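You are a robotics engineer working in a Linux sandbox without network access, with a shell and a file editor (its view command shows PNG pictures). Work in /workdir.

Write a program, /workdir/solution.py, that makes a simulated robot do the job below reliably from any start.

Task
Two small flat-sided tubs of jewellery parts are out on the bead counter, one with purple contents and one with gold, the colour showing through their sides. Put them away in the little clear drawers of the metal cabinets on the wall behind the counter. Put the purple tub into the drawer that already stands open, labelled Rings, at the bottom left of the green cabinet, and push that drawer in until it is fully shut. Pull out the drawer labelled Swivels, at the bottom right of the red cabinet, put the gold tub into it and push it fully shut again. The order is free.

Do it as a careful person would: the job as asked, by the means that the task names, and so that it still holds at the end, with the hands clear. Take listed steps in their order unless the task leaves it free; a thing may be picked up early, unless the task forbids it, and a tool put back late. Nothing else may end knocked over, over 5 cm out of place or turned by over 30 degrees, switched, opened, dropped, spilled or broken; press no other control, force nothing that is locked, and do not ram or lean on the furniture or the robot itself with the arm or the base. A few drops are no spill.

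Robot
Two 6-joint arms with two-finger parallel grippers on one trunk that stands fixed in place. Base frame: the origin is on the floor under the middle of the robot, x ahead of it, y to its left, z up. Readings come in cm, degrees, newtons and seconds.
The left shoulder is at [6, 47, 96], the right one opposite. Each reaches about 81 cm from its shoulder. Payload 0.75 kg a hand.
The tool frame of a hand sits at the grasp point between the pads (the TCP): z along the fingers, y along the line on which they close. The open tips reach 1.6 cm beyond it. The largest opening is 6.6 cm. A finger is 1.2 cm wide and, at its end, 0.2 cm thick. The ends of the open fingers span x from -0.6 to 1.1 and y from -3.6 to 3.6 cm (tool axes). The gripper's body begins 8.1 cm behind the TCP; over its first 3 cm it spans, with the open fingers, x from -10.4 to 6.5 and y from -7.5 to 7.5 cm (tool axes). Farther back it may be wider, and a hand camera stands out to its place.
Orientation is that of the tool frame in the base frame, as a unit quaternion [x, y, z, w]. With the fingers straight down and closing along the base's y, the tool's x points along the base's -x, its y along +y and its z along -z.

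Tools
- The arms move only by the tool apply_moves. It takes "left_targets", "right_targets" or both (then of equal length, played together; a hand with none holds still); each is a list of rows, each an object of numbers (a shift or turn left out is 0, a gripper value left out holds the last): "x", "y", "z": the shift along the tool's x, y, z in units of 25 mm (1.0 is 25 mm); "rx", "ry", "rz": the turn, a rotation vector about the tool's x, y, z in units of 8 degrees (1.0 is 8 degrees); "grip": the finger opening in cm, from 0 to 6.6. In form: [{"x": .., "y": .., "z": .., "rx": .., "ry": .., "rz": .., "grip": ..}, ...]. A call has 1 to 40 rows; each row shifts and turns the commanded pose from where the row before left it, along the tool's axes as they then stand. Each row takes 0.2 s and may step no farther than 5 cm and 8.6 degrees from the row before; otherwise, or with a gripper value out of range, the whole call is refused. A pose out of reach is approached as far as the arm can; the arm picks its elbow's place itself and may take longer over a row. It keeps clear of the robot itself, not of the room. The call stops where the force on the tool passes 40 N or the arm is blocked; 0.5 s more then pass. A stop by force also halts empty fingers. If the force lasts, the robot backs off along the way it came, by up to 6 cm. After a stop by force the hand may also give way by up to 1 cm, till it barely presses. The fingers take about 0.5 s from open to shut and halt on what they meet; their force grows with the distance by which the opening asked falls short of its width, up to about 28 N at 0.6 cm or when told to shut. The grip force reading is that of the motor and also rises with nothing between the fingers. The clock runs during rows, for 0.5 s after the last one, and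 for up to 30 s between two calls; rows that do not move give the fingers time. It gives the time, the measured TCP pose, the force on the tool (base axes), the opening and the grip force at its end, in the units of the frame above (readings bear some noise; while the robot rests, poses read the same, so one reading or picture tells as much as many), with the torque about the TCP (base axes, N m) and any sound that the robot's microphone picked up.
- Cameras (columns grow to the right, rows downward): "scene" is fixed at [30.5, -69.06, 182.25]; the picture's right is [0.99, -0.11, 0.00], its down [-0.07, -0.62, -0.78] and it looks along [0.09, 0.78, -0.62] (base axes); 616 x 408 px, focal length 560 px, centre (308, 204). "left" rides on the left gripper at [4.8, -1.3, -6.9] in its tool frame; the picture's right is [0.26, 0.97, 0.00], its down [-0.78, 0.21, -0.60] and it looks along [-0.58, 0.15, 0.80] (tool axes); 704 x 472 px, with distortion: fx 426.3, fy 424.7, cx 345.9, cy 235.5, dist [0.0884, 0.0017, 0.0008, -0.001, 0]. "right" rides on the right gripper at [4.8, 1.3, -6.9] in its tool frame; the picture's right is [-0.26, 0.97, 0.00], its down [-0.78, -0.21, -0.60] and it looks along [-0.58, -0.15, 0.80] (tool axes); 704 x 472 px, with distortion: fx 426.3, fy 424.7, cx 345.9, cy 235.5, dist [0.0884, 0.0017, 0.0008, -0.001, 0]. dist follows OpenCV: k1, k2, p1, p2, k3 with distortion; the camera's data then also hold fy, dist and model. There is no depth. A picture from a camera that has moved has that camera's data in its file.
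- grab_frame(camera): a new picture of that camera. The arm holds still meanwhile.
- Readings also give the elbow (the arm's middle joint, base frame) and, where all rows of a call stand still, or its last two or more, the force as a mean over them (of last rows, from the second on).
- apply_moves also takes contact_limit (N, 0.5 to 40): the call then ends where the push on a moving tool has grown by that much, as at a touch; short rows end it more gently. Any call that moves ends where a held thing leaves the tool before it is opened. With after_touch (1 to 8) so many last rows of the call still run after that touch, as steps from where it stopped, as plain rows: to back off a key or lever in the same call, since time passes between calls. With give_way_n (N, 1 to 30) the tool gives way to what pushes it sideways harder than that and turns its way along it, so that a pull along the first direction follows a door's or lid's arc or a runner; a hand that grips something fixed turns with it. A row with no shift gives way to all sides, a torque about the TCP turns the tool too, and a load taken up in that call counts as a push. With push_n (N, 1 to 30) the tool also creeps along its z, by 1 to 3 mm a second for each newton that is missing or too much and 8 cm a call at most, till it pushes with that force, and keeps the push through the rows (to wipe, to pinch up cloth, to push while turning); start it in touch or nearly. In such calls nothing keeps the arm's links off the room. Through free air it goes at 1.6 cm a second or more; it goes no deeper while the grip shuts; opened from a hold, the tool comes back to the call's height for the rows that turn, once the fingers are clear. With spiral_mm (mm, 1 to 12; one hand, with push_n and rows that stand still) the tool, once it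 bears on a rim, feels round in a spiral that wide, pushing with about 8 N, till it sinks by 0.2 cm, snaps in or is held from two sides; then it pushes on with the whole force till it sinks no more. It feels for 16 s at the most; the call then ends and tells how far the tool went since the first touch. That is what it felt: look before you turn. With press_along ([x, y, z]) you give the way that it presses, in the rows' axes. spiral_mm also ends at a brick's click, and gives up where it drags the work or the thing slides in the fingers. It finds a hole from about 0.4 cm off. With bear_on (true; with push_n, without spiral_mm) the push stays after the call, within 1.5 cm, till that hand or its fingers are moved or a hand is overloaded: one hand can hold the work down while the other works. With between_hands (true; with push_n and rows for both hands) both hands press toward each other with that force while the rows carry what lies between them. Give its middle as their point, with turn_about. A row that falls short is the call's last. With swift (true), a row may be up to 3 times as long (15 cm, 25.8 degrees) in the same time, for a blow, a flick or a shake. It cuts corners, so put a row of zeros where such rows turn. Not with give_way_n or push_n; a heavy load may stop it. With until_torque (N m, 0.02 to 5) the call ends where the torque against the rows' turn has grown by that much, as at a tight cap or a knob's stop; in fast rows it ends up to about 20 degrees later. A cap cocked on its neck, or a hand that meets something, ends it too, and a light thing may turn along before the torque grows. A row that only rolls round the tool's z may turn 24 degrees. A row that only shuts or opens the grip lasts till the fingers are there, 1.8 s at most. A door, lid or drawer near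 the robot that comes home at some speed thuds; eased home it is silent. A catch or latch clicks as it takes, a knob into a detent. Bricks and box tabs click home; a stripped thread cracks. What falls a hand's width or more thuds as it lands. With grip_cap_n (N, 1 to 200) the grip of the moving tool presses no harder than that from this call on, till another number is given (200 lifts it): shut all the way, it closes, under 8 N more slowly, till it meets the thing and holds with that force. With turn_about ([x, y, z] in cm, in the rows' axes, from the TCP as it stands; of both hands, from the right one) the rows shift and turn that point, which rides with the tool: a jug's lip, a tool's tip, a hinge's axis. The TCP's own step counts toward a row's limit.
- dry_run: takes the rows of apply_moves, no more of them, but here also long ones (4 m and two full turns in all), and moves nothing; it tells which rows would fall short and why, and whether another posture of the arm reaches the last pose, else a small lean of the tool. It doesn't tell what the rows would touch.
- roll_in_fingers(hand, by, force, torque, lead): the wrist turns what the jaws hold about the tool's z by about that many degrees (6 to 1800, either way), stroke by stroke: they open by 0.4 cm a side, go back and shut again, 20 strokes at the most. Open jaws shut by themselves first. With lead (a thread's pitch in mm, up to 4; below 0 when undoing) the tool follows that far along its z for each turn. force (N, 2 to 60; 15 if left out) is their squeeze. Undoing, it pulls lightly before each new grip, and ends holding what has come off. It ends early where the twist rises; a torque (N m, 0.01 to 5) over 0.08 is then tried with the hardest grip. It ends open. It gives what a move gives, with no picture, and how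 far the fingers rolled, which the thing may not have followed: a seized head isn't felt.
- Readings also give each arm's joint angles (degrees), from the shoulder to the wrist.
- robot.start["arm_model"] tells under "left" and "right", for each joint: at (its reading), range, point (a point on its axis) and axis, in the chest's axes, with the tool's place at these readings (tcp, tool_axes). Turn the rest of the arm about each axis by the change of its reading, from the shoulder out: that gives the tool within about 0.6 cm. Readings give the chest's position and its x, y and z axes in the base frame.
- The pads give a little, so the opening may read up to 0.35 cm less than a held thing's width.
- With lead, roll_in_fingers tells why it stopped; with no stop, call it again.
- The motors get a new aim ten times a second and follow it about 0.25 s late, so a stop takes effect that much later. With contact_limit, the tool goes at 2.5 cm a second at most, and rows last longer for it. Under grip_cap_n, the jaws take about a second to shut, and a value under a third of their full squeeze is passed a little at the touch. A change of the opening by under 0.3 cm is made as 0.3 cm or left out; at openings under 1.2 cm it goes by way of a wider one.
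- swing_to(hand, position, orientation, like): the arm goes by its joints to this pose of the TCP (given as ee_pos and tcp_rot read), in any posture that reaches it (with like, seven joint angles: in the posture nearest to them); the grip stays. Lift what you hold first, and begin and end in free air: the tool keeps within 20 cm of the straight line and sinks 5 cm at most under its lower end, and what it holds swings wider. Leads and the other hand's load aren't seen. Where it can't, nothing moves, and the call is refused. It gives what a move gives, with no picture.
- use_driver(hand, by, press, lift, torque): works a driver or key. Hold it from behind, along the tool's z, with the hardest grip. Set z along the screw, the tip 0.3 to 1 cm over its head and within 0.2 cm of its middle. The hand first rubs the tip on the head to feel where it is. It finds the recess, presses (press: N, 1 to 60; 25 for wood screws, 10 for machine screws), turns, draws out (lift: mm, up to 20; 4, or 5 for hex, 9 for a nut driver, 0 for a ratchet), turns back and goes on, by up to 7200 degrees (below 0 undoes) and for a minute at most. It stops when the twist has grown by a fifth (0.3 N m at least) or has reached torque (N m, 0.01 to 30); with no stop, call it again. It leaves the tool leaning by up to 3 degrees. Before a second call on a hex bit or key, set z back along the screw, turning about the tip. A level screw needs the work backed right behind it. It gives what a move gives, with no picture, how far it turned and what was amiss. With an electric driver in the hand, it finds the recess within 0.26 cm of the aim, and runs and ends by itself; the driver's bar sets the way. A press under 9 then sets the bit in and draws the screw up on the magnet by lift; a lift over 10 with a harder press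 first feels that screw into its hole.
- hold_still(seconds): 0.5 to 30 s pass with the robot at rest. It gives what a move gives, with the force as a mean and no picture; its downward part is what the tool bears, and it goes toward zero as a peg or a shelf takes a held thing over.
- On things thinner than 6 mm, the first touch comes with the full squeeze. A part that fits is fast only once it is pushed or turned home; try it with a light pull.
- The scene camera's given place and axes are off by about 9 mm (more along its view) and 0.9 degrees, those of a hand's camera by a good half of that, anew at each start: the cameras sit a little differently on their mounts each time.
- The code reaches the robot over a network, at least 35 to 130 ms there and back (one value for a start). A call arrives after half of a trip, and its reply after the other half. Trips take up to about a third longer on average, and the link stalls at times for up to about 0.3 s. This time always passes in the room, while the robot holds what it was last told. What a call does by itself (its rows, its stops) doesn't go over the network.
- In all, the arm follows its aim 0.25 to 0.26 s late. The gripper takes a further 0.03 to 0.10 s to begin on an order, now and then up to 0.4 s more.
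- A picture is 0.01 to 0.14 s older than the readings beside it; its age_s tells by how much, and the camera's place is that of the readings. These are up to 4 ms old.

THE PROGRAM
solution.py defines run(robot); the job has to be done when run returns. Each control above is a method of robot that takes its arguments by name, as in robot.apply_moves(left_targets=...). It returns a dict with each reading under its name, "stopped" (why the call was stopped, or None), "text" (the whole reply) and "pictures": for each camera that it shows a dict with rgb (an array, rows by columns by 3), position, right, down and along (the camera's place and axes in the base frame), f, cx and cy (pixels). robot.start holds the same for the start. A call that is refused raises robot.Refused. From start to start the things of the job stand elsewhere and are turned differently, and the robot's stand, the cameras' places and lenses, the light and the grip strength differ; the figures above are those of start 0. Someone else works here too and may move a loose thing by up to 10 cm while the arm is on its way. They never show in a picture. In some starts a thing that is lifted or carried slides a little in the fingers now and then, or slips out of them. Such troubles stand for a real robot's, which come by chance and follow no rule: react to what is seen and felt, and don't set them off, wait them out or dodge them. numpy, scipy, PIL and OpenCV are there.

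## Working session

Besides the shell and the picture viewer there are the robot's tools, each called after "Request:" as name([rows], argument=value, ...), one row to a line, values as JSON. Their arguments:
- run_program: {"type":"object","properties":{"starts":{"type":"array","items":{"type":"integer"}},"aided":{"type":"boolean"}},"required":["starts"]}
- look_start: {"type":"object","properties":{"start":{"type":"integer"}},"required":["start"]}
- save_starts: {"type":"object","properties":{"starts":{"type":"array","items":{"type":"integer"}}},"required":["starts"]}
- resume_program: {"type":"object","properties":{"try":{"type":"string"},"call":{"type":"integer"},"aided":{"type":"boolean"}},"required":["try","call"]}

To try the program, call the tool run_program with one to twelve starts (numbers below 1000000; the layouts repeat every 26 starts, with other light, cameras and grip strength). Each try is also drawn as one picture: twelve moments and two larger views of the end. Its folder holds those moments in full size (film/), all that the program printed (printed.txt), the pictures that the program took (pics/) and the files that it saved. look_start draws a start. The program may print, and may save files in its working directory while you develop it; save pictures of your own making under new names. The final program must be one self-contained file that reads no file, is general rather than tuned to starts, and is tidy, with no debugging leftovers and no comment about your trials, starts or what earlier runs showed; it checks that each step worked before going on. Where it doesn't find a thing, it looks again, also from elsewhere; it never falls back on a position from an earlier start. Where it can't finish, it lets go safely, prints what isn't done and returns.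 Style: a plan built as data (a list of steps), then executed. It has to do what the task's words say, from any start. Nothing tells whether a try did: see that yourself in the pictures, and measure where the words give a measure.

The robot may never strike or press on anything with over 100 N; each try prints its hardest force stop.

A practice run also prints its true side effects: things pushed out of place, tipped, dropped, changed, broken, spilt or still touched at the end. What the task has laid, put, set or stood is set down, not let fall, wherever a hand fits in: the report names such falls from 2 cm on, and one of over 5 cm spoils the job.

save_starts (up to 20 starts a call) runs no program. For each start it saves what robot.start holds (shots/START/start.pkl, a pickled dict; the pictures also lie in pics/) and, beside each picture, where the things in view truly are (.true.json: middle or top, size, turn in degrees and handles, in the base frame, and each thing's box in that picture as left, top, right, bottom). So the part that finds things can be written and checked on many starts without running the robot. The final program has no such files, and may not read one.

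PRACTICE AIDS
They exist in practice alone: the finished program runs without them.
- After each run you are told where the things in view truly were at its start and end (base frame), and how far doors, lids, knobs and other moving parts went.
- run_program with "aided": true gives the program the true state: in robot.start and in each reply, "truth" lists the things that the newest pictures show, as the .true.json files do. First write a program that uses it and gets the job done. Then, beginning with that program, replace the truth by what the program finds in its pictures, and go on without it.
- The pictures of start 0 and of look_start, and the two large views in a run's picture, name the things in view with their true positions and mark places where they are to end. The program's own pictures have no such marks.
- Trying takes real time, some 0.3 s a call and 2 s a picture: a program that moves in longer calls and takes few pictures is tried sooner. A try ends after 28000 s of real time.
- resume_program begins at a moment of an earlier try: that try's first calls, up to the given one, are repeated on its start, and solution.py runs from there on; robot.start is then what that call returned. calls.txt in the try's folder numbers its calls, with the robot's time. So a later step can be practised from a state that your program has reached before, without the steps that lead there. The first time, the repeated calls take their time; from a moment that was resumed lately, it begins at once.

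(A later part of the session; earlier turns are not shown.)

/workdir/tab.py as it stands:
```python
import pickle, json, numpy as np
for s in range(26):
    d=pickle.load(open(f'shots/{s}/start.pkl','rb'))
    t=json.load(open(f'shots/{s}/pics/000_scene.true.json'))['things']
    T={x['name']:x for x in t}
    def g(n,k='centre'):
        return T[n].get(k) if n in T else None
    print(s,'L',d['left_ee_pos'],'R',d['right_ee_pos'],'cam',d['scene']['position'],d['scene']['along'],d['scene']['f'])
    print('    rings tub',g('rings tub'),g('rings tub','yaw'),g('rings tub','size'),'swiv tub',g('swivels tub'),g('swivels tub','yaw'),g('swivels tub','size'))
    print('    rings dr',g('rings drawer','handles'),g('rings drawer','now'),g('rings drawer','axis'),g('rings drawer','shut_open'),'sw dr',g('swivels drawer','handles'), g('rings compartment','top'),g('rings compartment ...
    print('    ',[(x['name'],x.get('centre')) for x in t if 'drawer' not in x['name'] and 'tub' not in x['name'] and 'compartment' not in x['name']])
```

```bash
cd /workdir; sed -i "s/d\['scene'\]/d['pictures']['scene']/g" tab.py
python3 tab.py; python3 - <<'E'
from PIL import Image
import pickle
for k,rng in enumerate([range(0,9),range(9,18),range(18,26)]):
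    W=Image.new('RGB',(616*3,408*3))
    for i,s in enumerate(rng):
        d=pickle.load(open(f'/workdir/shots/{s}/start.pkl','rb'))
        W.paste(Image.fromarray(d['pictures']['scene']['rgb']),((i%3)*616,(i//3)*408))
    W.save(f'/workdir/pics/scenes{k}.png')
E
```

```text
0 L [28.52, 30.69, 122.88] R [30.02, -47.05, 115.81] cam [ 30.5  -69.06 182.25] [ 0.0899  0.7775 -0.6224] 560.5
    rings tub [39.1, 5.9, 87.4] 98.0 [4.7, 6.3, 2.8] swiv tub [31.3, 21.9, 87.4] -159.0 [4.7, 6.3, 2.8]
    rings dr [[52.7, 12.2, 100.2]] 11.5 [-1.0, 0.0, 0.0] [0.0, 11.5] sw dr [[64.2, 26.2, 100.2]] [59.6, 12.2, 98.8] [6.6, 10.0]
     [('kettle lid', [41.1, -18.5, 107.5]), ('kettle', [41.0, -21.3, 97.4]), ('portion cup', [36.0, 37.8, 89.3]), ('portion cup', [36.0, 46.8, 89.3]), ('kettle base', [41.0, -18.2, 87.1])]
1 L [29.98, 46.97, 115.82] R [27.15, -22.83, 122.84] cam [ 24.39 -64.37 155.39] [ 0.3414  0.7099 -0.6161] 401.1
    rings tub [32.5, -21.7, 87.4] 173.0 [4.7, 6.3, 2.8] swiv tub [28.0, -12.3, 87.4] -165.0 [4.7, 6.3, 2.8]
    rings dr [[52.7, -22.8, 100.2]] 11.5 [-1.0, 0.0, 0.0] [0.0, 11.5] sw dr [[64.2, -8.8, 100.2]] [59.6, -22.8, 98.8] [6.6, 10.0]
     [('spare jar cap', [38.0, 51.0, 94.1]), ('glass gravel jar cap', [38.0, 63.0, 94.1]), ('spare jar', [38.0, 51.0, 90.2]), ('glass gravel jar', [38.0, 63.0, 90.2]), ('sequin bowl', [41.6, 33.0, 88.8]), ('measuring jug', [51.5, 65.0, 93.2]), ('bead jar cap', [38.0, 75.0, 94.1]), ('kettle lid', [41.1, -53.5, 107.5]), ('bead jar', [38.0, 75.0, 90.2]), ('sequin spoon', [39.6, 19.0, 86.7])]
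2 L [30.03, 47.09, 115.82] R [30.02, -47.01, 115.81] cam [-15.92 -50.25 163.  ] [ 0.595   0.5291 -0.605 ] 447.8
    rings tub [33.2, -26.3, 87.4] -34.0 [4.7, 6.3, 2.8] swiv tub [36.2, -2.6, 87.4] -26.0 [4.7, 6.3, 2.8]
    rings dr [[52.7, -22.8, 100.2]] 11.5 [-1.0, 0.0, 0.0] [0.0, 11.5] sw dr [[64.2, -8.8, 100.2]] None None
     [('kettle lid', [41.1, -53.5, 107.5]), ('spare jar cap', [38.0, 51.0, 94.1]), ('kettle', [41.0, -56.3, 97.4]), ('glass gravel jar cap', [38.0, 63.0, 94.1]), ('spare jar', [38.0, 51.0, 90.2]), ('kettle switch', [31.3, -58.7, 89.8]), ('kettle base', [41.0, -53.2, 87.1]), ('glass gravel jar', [38.0, 63.0, 90.2]), ('measuring jug', [51.5, 65.0, 93.2]), ('bead jar cap', [38.0, 75.0, 94.1]), ('sequin bowl', [49.9, 33.0, 88.8]), ('bead jar', [38.0, 75.0, 90.2])]
3 L [30.05, 47.05, 115.79] R [27.04, -22.92, 122.85] cam [ 21.42 -56.74 158.95] [ 0.3482  0.6705 -0.6551] 430.6
    rings tub [40.9, -19.8, 87.4] 5.0 [4.7, 6.3, 2.8] swiv tub [32.5, -9.0, 87.4] -113.0 [4.7, 6.3, 2.8]
    rings dr [[52.7, -22.8, 100.2]] 11.5 [-1.0, 0.0, 0.0] [0.0, 11.5] sw dr [[64.2, -8.8, 100.2]] [59.6, -22.8, 98.8] [6.6, 10.0]
     [('spare jar cap', [38.0, 51.0, 94.1]), ('spare jar', [38.0, 51.0, 90.2]), ('glass gravel jar cap', [38.0, 63.0, 94.1]), ('sequin bowl', [38.0, 38.8, 88.8]), ('glass gravel jar', [38.0, 63.0, 90.2]), ('measuring jug', [51.5, 65.0, 93.2]), ('bead jar cap', [38.0, 75.0, 94.1]), ('kettle lid', [41.1, -53.5, 107.5]), ('sequin spoon', [36.0, 24.8, 86.7]), ('bead jar', [38.0, 75.0, 90.2])]
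4 L [30.02, 46.99, 115.78] R [30.06, -46.99, 115.84] cam [-13.41 -75.72 199.23] [ 0.3803  0.6027 -0.7015] 560.5
    rings tub [28.2, 2.2, 87.4] -174.0 [4.7, 6.3, 2.8] swiv tub [38.0, 14.3, 87.4] 72.0 [4.7, 6.3, 2.8]
    rings dr [[52.7, -2.8, 100.2]] 11.5 [-1.0, 0.0, 0.0] [0.0, 11.5] sw dr [[64.2, 11.2, 100.2]] [59.6, -2.8, 98.8] [6.6, 10.0]
     [('kettle lid', [41.1, -33.5, 107.5]), ('kettle', [41.0, -36.3, 97.4]), ('kettle switch', [31.3, -38.7, 89.8]), ('sequin bowl', [38.0, 57.4, 88.8]), ('sequin spoon', [36.0, 43.4, 86.7]), ('portion cup', [36.0, 33.4, 89.3]), ('spare jar cap', [38.0, 71.0, 94.1]), ('kettle base', [41.0, -33.2, 87.1]), ('portion cup', [36.0, 24.4, 89.3]), ('spare jar', [38.0, 71.0, 90.2])]
5 L [27.88, 31.26, 122.89] R [30.04, -47.05, 115.8] cam [ -6.35  22.55 188.13] [ 0.5398 -0.0756 -0.8384] 473.7
    rings tub [33.4, 15.2, 87.4] -124.0 [4.7, 6.3, 2.8] swiv tub [40.6, 26.1, 87.4] -91.0 [4.7, 6.3, 2.8]
    rings dr [[52.7, 12.2, 100.2]] 11.5 [-1.0, 0.0, 0.0] [0.0, 11.5] sw dr [[64.2, 26.2, 100.2]] [59.6, 12.2, 98.8] [6.6, 10.0]
     [('kettle lid', [41.1, -18.5, 107.5]), ('kettle switch', [31.3, -23.7, 89.8]), ('kettle', [41.0, -21.3, 97.4]), ('portion cup', [45.5, 35.0, 89.3]), ('portion cup', [45.5, 44.0, 89.3]), ('kettle base', [41.0, -18.2, 87.1])]
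6 L [30.01, 47.04, 115.79] R [26.42, -32.49, 122.89] cam [ 35.88 -80.84 209.64] [ 0.1082  0.5744 -0.8114] 527.3
    rings tub [34.3, -35.3, 87.4] -162.0 [4.7, 6.3, 2.8] swiv tub [30.1, -19.5, 87.4] -180.0 [4.7, 6.3, 2.8]
    rings dr [[52.7, -32.8, 100.2]] 11.5 [-1.0, 0.0, 0.0] [0.0, 11.5] sw dr [[64.2, -18.8, 100.2]] [59.6, -32.8, 98.8] [6.6, 10.0]
     [('spare jar cap', [38.0, 41.0, 94.1]), ('glass gravel jar cap', [38.0, 53.0, 94.1]), ('spare jar', [38.0, 41.0, 90.2]), ('glass gravel jar', [38.0, 53.0, 90.2]), ('bead jar cap', [38.0, 65.0, 94.1]), ('measuring jug', [51.5, 55.0, 93.2]), ('bead jar', [38.0, 65.0, 90.2]), ('sequin bowl', [38.0, 27.1, 88.8]), ('kettle lid', [41.1, -63.5, 107.5])]
7 L [30.04, 46.98, 115.81] R [30.03, -47.0, 115.86] cam [ 37.73 -53.14 187.63] [ 0.0097  0.5842 -0.8115] 489.8
    rings tub [29.3, -17.9, 87.4] 151.0 [4.7, 6.3, 2.8] swiv tub [27.8, -2.7, 87.4] -169.0 [4.7, 6.3, 2.8]
    rings dr [[52.7, -22.8, 100.2]] 11.5 [-1.0, 0.0, 0.0] [0.0, 11.5] sw dr [[64.2, -8.8, 100.2]] [59.6, -22.8, 98.8] [6.6, 10.0]
     [('kettle lid', [41.1, -53.5, 107.5]), ('spare jar cap', [38.0, 51.0, 94.1]), ('kettle', [41.0, -56.3, 97.4]), ('glass gravel jar cap', [38.0, 63.0, 94.1]), ('spare jar', [38.0, 51.0, 90.2]), ('kettle switch', [31.3, -58.7, 89.8]), ('sequin bowl', [38.0, 38.4, 88.8]), ('kettle base', [41.0, -53.2, 87.1]), ('glass gravel jar', [38.0, 63.0, 90.2]), ('measuring jug', [51.5, 65.0, 93.2]), ('bead jar cap', [38.0, 75.0, 94.1])]
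8 L [25.84, 32.93, 122.88] R [30.05, -46.96, 115.83] cam [ 27.38  63.6  179.64] [ 0.1753 -0.6296 -0.7569] 493.1
    rings tub [32.0, 14.2, 87.4] 178.0 [4.7, 6.3, 2.8] swiv tub [36.8, 24.7, 87.4] 34.0 [4.7, 6.3, 2.8]
    rings dr [[52.7, 17.2, 100.2]] 11.5 [-1.0, 0.0, 0.0] [0.0, 11.5] sw dr [[64.2, 31.2, 100.2]] [59.6, 17.2, 98.8] [6.6, 10.0]
     [('kettle lid', [41.1, -13.5, 107.5]), ('portion cup', [39.3, 40.0, 89.3]), ('kettle switch', [31.3, -18.7, 89.8]), ('kettle', [41.0, -16.3, 97.4]), ('portion cup', [39.3, 49.0, 89.3])]
9 L [30.01, 47.03, 115.8] R [30.05, -46.93, 115.8] cam [  1.57  53.29 174.36] [ 0.445  -0.5558 -0.7022] 560.5
    rings tub [41.2, -3.5, 87.4] -92.0 [4.7, 6.3, 2.8] swiv tub [32.9, 10.1, 87.4] 137.0 [4.7, 6.3, 2.8]
    rings dr [[52.7, 2.2, 100.2]] 11.5 [-1.0, 0.0, 0.0] [0.0, 11.5] sw dr [[64.2, 16.2, 100.2]] None None
     [('kettle lid', [41.1, -28.5, 107.5]), ('kettle', [41.0, -31.3, 97.4]), ('kettle switch', [31.3, -33.7, 89.8]), ('portion cup', [41.8, 34.0, 89.3]), ('sequin spoon', [41.8, 44.0, 86.7]), ('sequin bowl', [43.8, 58.0, 88.8]), ('kettle base', [41.0, -28.2, 87.1]), ('portion cup', [41.8, 25.0, 89.3]), ('spare jar cap', [38.0, 76.0, 94.1]), ('spare jar', [38.0, 76.0, 90.2])]
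10 L [30.07, 47.03, 115.8] R [30.04, -47.0, 115.82] cam [ -8.25  34.07 182.24] [ 0.4764 -0.388  -0.789 ] 521.1
    rings tub [29.7, -1.1, 87.4] -70.0 [4.7, 6.3, 2.8] swiv tub [26.9, 16.8, 87.4] -74.0 [4.7, 6.3, 2.8]
    rings dr [[52.7, 2.2, 100.2]] 11.5 [-1.0, 0.0, 0.0] [0.0, 11.5] sw dr [[64.2, 16.2, 100.2]] [59.6, 2.2, 98.8] [6.6, 10.0]
     [('kettle lid', [41.1, -28.5, 107.5]), ('kettle', [41.0, -31.3, 97.4]), ('kettle switch', [31.3, -33.7, 89.8]), ('sequin bowl', [38.0, 54.7, 88.8]), ('sequin spoon', [36.0, 40.7, 86.7]), ('portion cup', [36.0, 30.7, 89.3]), ('kettle base', [41.0, -28.2, 87.1]), ('spare jar cap', [38.0, 76.0, 94.1]), ('portion cup', [36.0, 21.7, 89.3]), ('spare jar', [38.0, 76.0, 90.2])]
11 L [30.07, 47.06, 115.8] R [30.4, -28.82, 122.84] cam [ 40.26 -58.3  166.4 ] [ 0.1364  0.6856 -0.7151] 475.1
    rings tub [30.4, -16.0, 87.4] 86.0 [4.7, 6.3, 2.8] swiv tub [27.8, -8.0, 87.4] 162.0 [4.7, 6.3, 2.8]
    rings dr [[52.7, -22.8, 100.2]] 11.5 [-1.0, 0.0, 0.0] [0.0, 11.5] sw dr [[64.2, -8.8, 100.2]] [59.6, -22.8, 98.8] [6.6, 10.0]
     [('spare jar cap', [38.0, 51.0, 94.1]), ('spare jar', [38.0, 51.0, 90.2]), ('glass gravel jar cap', [38.0, 63.0, 94.1]), ('kettle lid', [41.1, -53.5, 107.5]), ('glass gravel jar', [38.0, 63.0, 90.2]), ('measuring jug', [51.5, 65.0, 93.2]), ('bead jar cap', [38.0, 75.0, 94.1]), ('sequin bowl', [50.3, 33.0, 88.8]), ('bead jar', [38.0, 75.0, 90.2])]
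12 L [29.97, 47.0, 115.81] R [30.06, -47.0, 115.8] cam [ -3.81 -58.38 168.43] [ 0.4592  0.6186 -0.6375] 425.1
    rings tub [28.7, -1.2, 87.4] -22.0 [4.7, 6.3, 2.8] swiv tub [35.3, 15.1, 87.4] -130.0 [4.7, 6.3, 2.8]
    rings dr [[52.7, -2.8, 100.2]] 11.5 [-1.0, 0.0, 0.0] [0.0, 11.5] sw dr [[64.2, 11.2, 100.2]] [59.6, -2.8, 98.8] [6.6, 10.0]
     [('kettle lid', [41.1, -33.5, 107.5]), ('kettle', [41.0, -36.3, 97.4]), ('kettle switch', [31.3, -38.7, 89.8]), ('sequin bowl', [47.1, 53.0, 88.8]), ('spare jar cap', [38.0, 71.0, 94.1]), ('kettle base', [41.0, -33.2, 87.1]), ('sequin spoon', [45.1, 39.0, 86.7]), ('portion cup', [45.1, 29.0, 89.3]), ('spare jar', [38.0, 71.0, 90.2])]
13 L [29.98, 46.98, 115.78] R [30.09, -46.99, 115.82] cam [ 28.46 -57.48 183.29] [ 0.1025  0.6664 -0.7385] 560.5
    rings tub [32.8, -4.5, 87.4] 135.0 [4.7, 6.3, 2.8] swiv tub [40.9, 6.3, 87.4] 153.0 [4.7, 6.3, 2.8]
    rings dr [[52.7, -2.8, 100.2]] 11.5 [-1.0, 0.0, 0.0] [0.0, 11.5] sw dr [[64.2, 11.2, 100.2]] [59.6, -2.8, 98.8] [6.6, 10.0]
     [('kettle lid', [41.1, -33.5, 107.5]), ('kettle', [41.0, -36.3, 97.4]), ('kettle switch', [31.3, -38.7, 89.8]), ('sequin bowl', [45.8, 53.0, 88.8]), ('spare jar cap', [38.0, 71.0, 94.1]), ('kettle base', [41.0, -33.2, 87.1]), ('sequin spoon', [43.8, 39.0, 86.7]), ('portion cup', [43.8, 29.0, 89.3]), ('spare jar', [38.0, 71.0, 90.2]), ('portion cup', [43.8, 20.0, 89.3])]
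14 L [30.06, 46.96, 115.79] R [30.06, -47.03, 115.85] cam [-23.12 -74.28 192.29] [ 0.5468  0.5167 -0.6589] 560.5
    rings tub [33.9, -23.5, 87.4] 43.0 [4.7, 6.3, 2.8] swiv tub [40.1, -15.4, 87.4] -83.0 [4.7, 6.3, 2.8]
    rings dr [[52.7, -22.8, 100.2]] 11.5 [-1.0, 0.0, 0.0] [0.0, 11.5] sw dr [[64.2, -8.8, 100.2]] [59.6, -22.8, 98.8] [6.6, 10.0]
     [('kettle lid', [41.1, -53.5, 107.5]), ('spare jar cap', [38.0, 51.0, 94.1]), ('kettle', [41.0, -56.3, 97.4]), ('glass gravel jar cap', [38.0, 63.0, 94.1]), ('spare jar', [38.0, 51.0, 90.2]), ('kettle switch', [31.3, -58.7, 89.8]), ('kettle base', [41.0, -53.2, 87.1]), ('glass gravel jar', [38.0, 63.0, 90.2]), ('measuring jug', [51.5, 65.0, 93.2]), ('bead jar cap', [38.0, 75.0, 94.1])]
15 L [27.34, 22.64, 122.79] R [30.06, -47.01, 115.85] cam [ 39.51 -63.91 191.39] [-0.0255  0.7405 -0.6716] 560.5
    rings tub [30.9, 16.0, 87.4] -180.0 [4.7, 6.3, 2.8] swiv tub [30.6, 26.3, 87.4] 116.0 [4.7, 6.3, 2.8]
    rings dr [[52.7, 12.2, 100.2]] 11.5 [-1.0, 0.0, 0.0] [0.0, 11.5] sw dr [[64.2, 26.2, 100.2]] None None
     [('kettle lid', [41.1, -18.5, 107.5]), ('kettle', [41.0, -21.3, 97.4]), ('portion cup', [36.0, 40.6, 89.3]), ('kettle base', [41.0, -18.2, 87.1]), ('portion cup', [36.0, 49.6, 89.3])]
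16 L [30.55, 28.62, 122.88] R [30.05, -47.0, 115.79] cam [  6.04 -65.18 182.43] [ 0.2437  0.6417 -0.7272] 401.5
    rings tub [26.7, 6.8, 87.4] -48.0 [4.7, 6.3, 2.8] swiv tub [35.4, 22.9, 87.4] 86.0 [4.7, 6.3, 2.8]
    rings dr [[52.7, 7.2, 100.2]] 11.5 [-1.0, 0.0, 0.0] [0.0, 11.5] sw dr [[64.2, 21.2, 100.2]] [59.6, 7.2, 98.8] [6.6, 10.0]
     [('kettle lid', [41.1, -23.5, 107.5]), ('kettle', [41.0, -26.3, 97.4]), ('portion cup', [48.2, 30.0, 89.3]), ('kettle base', [41.0, -23.2, 87.1]), ('portion cup', [48.2, 39.0, 89.3])]
17 L [30.0, 47.03, 115.78] R [30.07, -47.03, 115.83] cam [ 20.96  56.79 181.92] [ 0.2185 -0.626  -0.7486] 560.5
    rings tub [30.3, 0.7, 87.4] 64.0 [4.7, 6.3, 2.8] swiv tub [29.6, 8.9, 87.4] -118.0 [4.7, 6.3, 2.8]
    rings dr [[52.7, 7.2, 100.2]] 11.5 [-1.0, 0.0, 0.0] [0.0, 11.5] sw dr [[64.2, 21.2, 100.2]] [59.6, 7.2, 98.8] [6.6, 10.0]
     [('kettle lid', [41.1, -23.5, 107.5]), ('kettle switch', [31.3, -28.7, 89.8]), ('kettle', [41.0, -26.3, 97.4]), ('portion cup', [47.1, 39.0, 89.3]), ('sequin spoon', [47.1, 49.0, 86.7]), ('portion cup', [47.1, 30.0, 89.3]), ('sequin bowl', [49.1, 63.0, 88.8]), ('kettle base', [41.0, -23.2, 87.1]), ('spare jar cap', [38.0, 81.0, 94.1])]
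18 L [30.03, 47.0, 115.79] R [30.1, -46.95, 115.79] cam [-17.54 -62.46 206.62] [ 0.4294  0.4828 -0.7633] 560.5
    rings tub [29.4, -15.7, 87.4] 170.0 [4.7, 6.3, 2.8] swiv tub [34.9, -6.0, 87.4] -103.0 [4.7, 6.3, 2.8]
    rings dr [[52.7, -12.8, 100.2]] 11.5 [-1.0, 0.0, 0.0] [0.0, 11.5] sw dr [[64.2, 1.2, 100.2]] [59.6, -12.8, 98.8] [6.6, 10.0]
     [('kettle lid', [41.1, -43.5, 107.5]), ('kettle', [41.0, -46.3, 97.4]), ('kettle switch', [31.3, -48.7, 89.8]), ('spare jar cap', [38.0, 61.0, 94.1]), ('spare jar', [38.0, 61.0, 90.2]), ('kettle base', [41.0, -43.2, 87.1]), ('sequin bowl', [48.7, 43.0, 88.8]), ('glass gravel jar cap', [38.0, 73.0, 94.1]), ('glass gravel jar', [38.0, 73.0, 90.2]), ('sequin spoon', [46.7, 29.0, 86.7])]
19 L [29.97, 47.03, 115.79] R [30.05, -47.03, 115.85] cam [ -2.93 -62.27 164.09] [ 0.457   0.6649 -0.5908] 439.5
    rings tub [29.8, -8.7, 87.4] 92.0 [4.7, 6.3, 2.8] swiv tub [39.9, 3.2, 87.4] 154.0 [4.7, 6.3, 2.8]
    rings dr [[52.7, -2.8, 100.2]] 11.5 [-1.0, 0.0, 0.0] [0.0, 11.5] sw dr [[64.2, 11.2, 100.2]] [59.6, -2.8, 98.8] [6.6, 10.0]
     [('kettle lid', [41.1, -33.5, 107.5]), ('kettle', [41.0, -36.3, 97.4]), ('kettle switch', [31.3, -38.7, 89.8]), ('sequin bowl', [47.3, 53.0, 88.8]), ('spare jar cap', [38.0, 71.0, 94.1]), ('kettle base', [41.0, -33.2, 87.1]), ('sequin spoon', [45.3, 39.0, 86.7]), ('portion cup', [45.3, 29.0, 89.3]), ('spare jar', [38.0, 71.0, 90.2])]
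20 L [30.03, 47.0, 115.79] R [30.03, -47.03, 115.77] cam [-39.09  97.19 222.48] [ 0.4515 -0.5725 -0.6844] 560.5
    rings tub [28.8, 3.2, 87.4] 65.0 [4.7, 6.3, 2.8] swiv tub [35.4, 14.4, 87.4] 28.0 [4.7, 6.3, 2.8]
    rings dr [[52.7, 2.2, 100.2]] 11.5 [-1.0, 0.0, 0.0] [0.0, 11.5] sw dr [[64.2, 16.2, 100.2]] None None
     [('kettle lid', [41.1, -28.5, 107.5]), ('portion cup', [36.0, 37.8, 89.3]), ('kettle', [41.0, -31.3, 97.4]), ('kettle switch', [31.3, -33.7, 89.8]), ('sequin spoon', [36.0, 47.8, 86.7]), ('sequin bowl', [38.0, 61.8, 88.8]), ('portion cup', [36.0, 28.8, 89.3]), ('kettle base', [41.0, -28.2, 87.1]), ('spare jar cap', [38.0, 76.0, 94.1]), ('spare jar', [38.0, 76.0, 90.2])]
21 L [30.02, 47.04, 115.78] R [30.03, -46.99, 115.88] cam [ -4.19  40.95 179.59] [ 0.5166 -0.4254 -0.743 ] 560.5
    rings tub [40.5, -2.1, 87.4] 122.0 [4.7, 6.3, 2.8] swiv tub [34.8, 9.6, 87.4] -44.0 [4.7, 6.3, 2.8]
    rings dr [[52.7, 2.2, 100.2]] 11.5 [-1.0, 0.0, 0.0] [0.0, 11.5] sw dr [[64.2, 16.2, 100.2]] [59.6, 2.2, 98.8] [6.6, 10.0]
     [('kettle lid', [41.1, -28.5, 107.5]), ('kettle', [41.0, -31.3, 97.4]), ('kettle switch', [31.3, -33.7, 89.8]), ('portion cup', [46.9, 34.0, 89.3]), ('sequin spoon', [46.9, 44.0, 86.7]), ('sequin bowl', [48.9, 58.0, 88.8]), ('kettle base', [41.0, -28.2, 87.1]), ('spare jar cap', [38.0, 76.0, 94.1]), ('portion cup', [46.9, 25.0, 89.3]), ('spare jar', [38.0, 76.0, 90.2])]
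22 L [30.0, 46.97, 115.79] R [30.06, -47.08, 115.87] cam [ 12.92  59.07 177.42] [ 0.2627 -0.6642 -0.6999] 560.5
    rings tub [28.7, 2.6, 87.4] 171.0 [4.7, 6.3, 2.8] swiv tub [36.1, 7.2, 87.4] 13.0 [4.7, 6.3, 2.8]
    rings dr [[52.7, -2.8, 100.2]] 11.5 [-1.0, 0.0, 0.0] [0.0, 11.5] sw dr [[64.2, 11.2, 100.2]] None None
     [('kettle lid', [41.1, -33.5, 107.5]), ('kettle', [41.0, -36.3, 97.4]), ('kettle switch', [31.3, -38.7, 89.8]), ('sequin bowl', [38.0, 55.8, 88.8]), ('sequin spoon', [36.0, 41.8, 86.7]), ('portion cup', [36.0, 31.8, 89.3]), ('spare jar cap', [38.0, 71.0, 94.1]), ('kettle base', [41.0, -33.2, 87.1]), ('spare jar', [38.0, 71.0, 90.2]), ('portion cup', [36.0, 22.8, 89.3])]
23 L [30.03, 46.95, 115.86] R [30.05, -47.04, 115.81] cam [  7.08  39.39 187.7 ] [ 0.4043 -0.418  -0.8135] 560.5
    rings tub [38.8, -0.6, 87.4] -8.0 [4.7, 6.3, 2.8] swiv tub [38.4, 8.1, 87.4] -93.0 [4.7, 6.3, 2.8]
    rings dr [[52.7, 2.2, 100.2]] 11.5 [-1.0, 0.0, 0.0] [0.0, 11.5] sw dr [[64.2, 16.2, 100.2]] [59.6, 2.2, 98.8] [6.6, 10.0]
     [('kettle lid', [41.1, -28.5, 107.5]), ('kettle', [41.0, -31.3, 97.4]), ('kettle switch', [31.3, -33.7, 89.8]), ('portion cup', [44.1, 34.0, 89.3]), ('sequin spoon', [44.1, 44.0, 86.7]), ('sequin bowl', [46.1, 58.0, 88.8]), ('kettle base', [41.0, -28.2, 87.1]), ('spare jar cap', [38.0, 76.0, 94.1]), ('portion cup', [44.1, 25.0, 89.3]), ('spare jar', [38.0, 76.0, 90.2])]
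24 L [30.08, 47.03, 115.79] R [30.06, -46.98, 115.81] cam [ 15.23  52.95 182.89] [ 0.259  -0.6616 -0.7037] 560.5
    rings tub [36.6, -18.8, 87.4] -92.0 [4.7, 6.3, 2.8] swiv tub [39.1, -10.9, 87.4] 178.0 [4.7, 6.3, 2.8]
    rings dr [[52.7, -12.8, 100.2]] 11.5 [-1.0, 0.0, 0.0] [0.0, 11.5] sw dr [[64.2, 1.2, 100.2]] [59.6, -12.8, 98.8] [6.6, 10.0]
     [('kettle lid', [41.1, -43.5, 107.5]), ('kettle', [41.0, -46.3, 97.4]), ('kettle switch', [31.3, -48.7, 89.8]), ('spare jar cap', [38.0, 61.0, 94.1]), ('sequin bowl', [42.4, 43.0, 88.8]), ('spare jar', [38.0, 61.0, 90.2]), ('kettle base', [41.0, -43.2, 87.1]), ('glass gravel jar cap', [38.0, 73.0, 94.1]), ('sequin spoon', [40.4, 29.0, 86.7]), ('glass gravel jar', [38.0, 73.0, 90.2])]
25 L [30.03, 47.04, 115.8] R [30.07, -46.96, 115.81] cam [-25.01  60.98 202.19] [ 0.4933 -0.4697 -0.7322] 560.5
    rings tub [30.8, -4.5, 87.4] -76.0 [4.7, 6.3, 2.8] swiv tub [36.1, 17.6, 87.4] -88.0 [4.7, 6.3, 2.8]
    rings dr [[52.7, -2.8, 100.2]] 11.5 [-1.0, 0.0, 0.0] [0.0, 11.5] sw dr [[64.2, 11.2, 100.2]] [59.6, -2.8, 98.8] [6.6, 10.0]
     [('kettle lid', [41.1, -33.5, 107.5]), ('kettle', [41.0, -36.3, 97.4]), ('kettle switch', [31.3, -38.7, 89.8]), ('spare jar cap', [38.0, 71.0, 94.1]), ('sequin bowl', [48.2, 53.0, 88.8]), ('kettle base', [41.0, -33.2, 87.1]), ('sequin spoon', [46.2, 39.0, 86.7]), ('portion cup', [46.2, 29.0, 89.3]), ('spare jar', [38.0, 71.0, 90.2])]
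```

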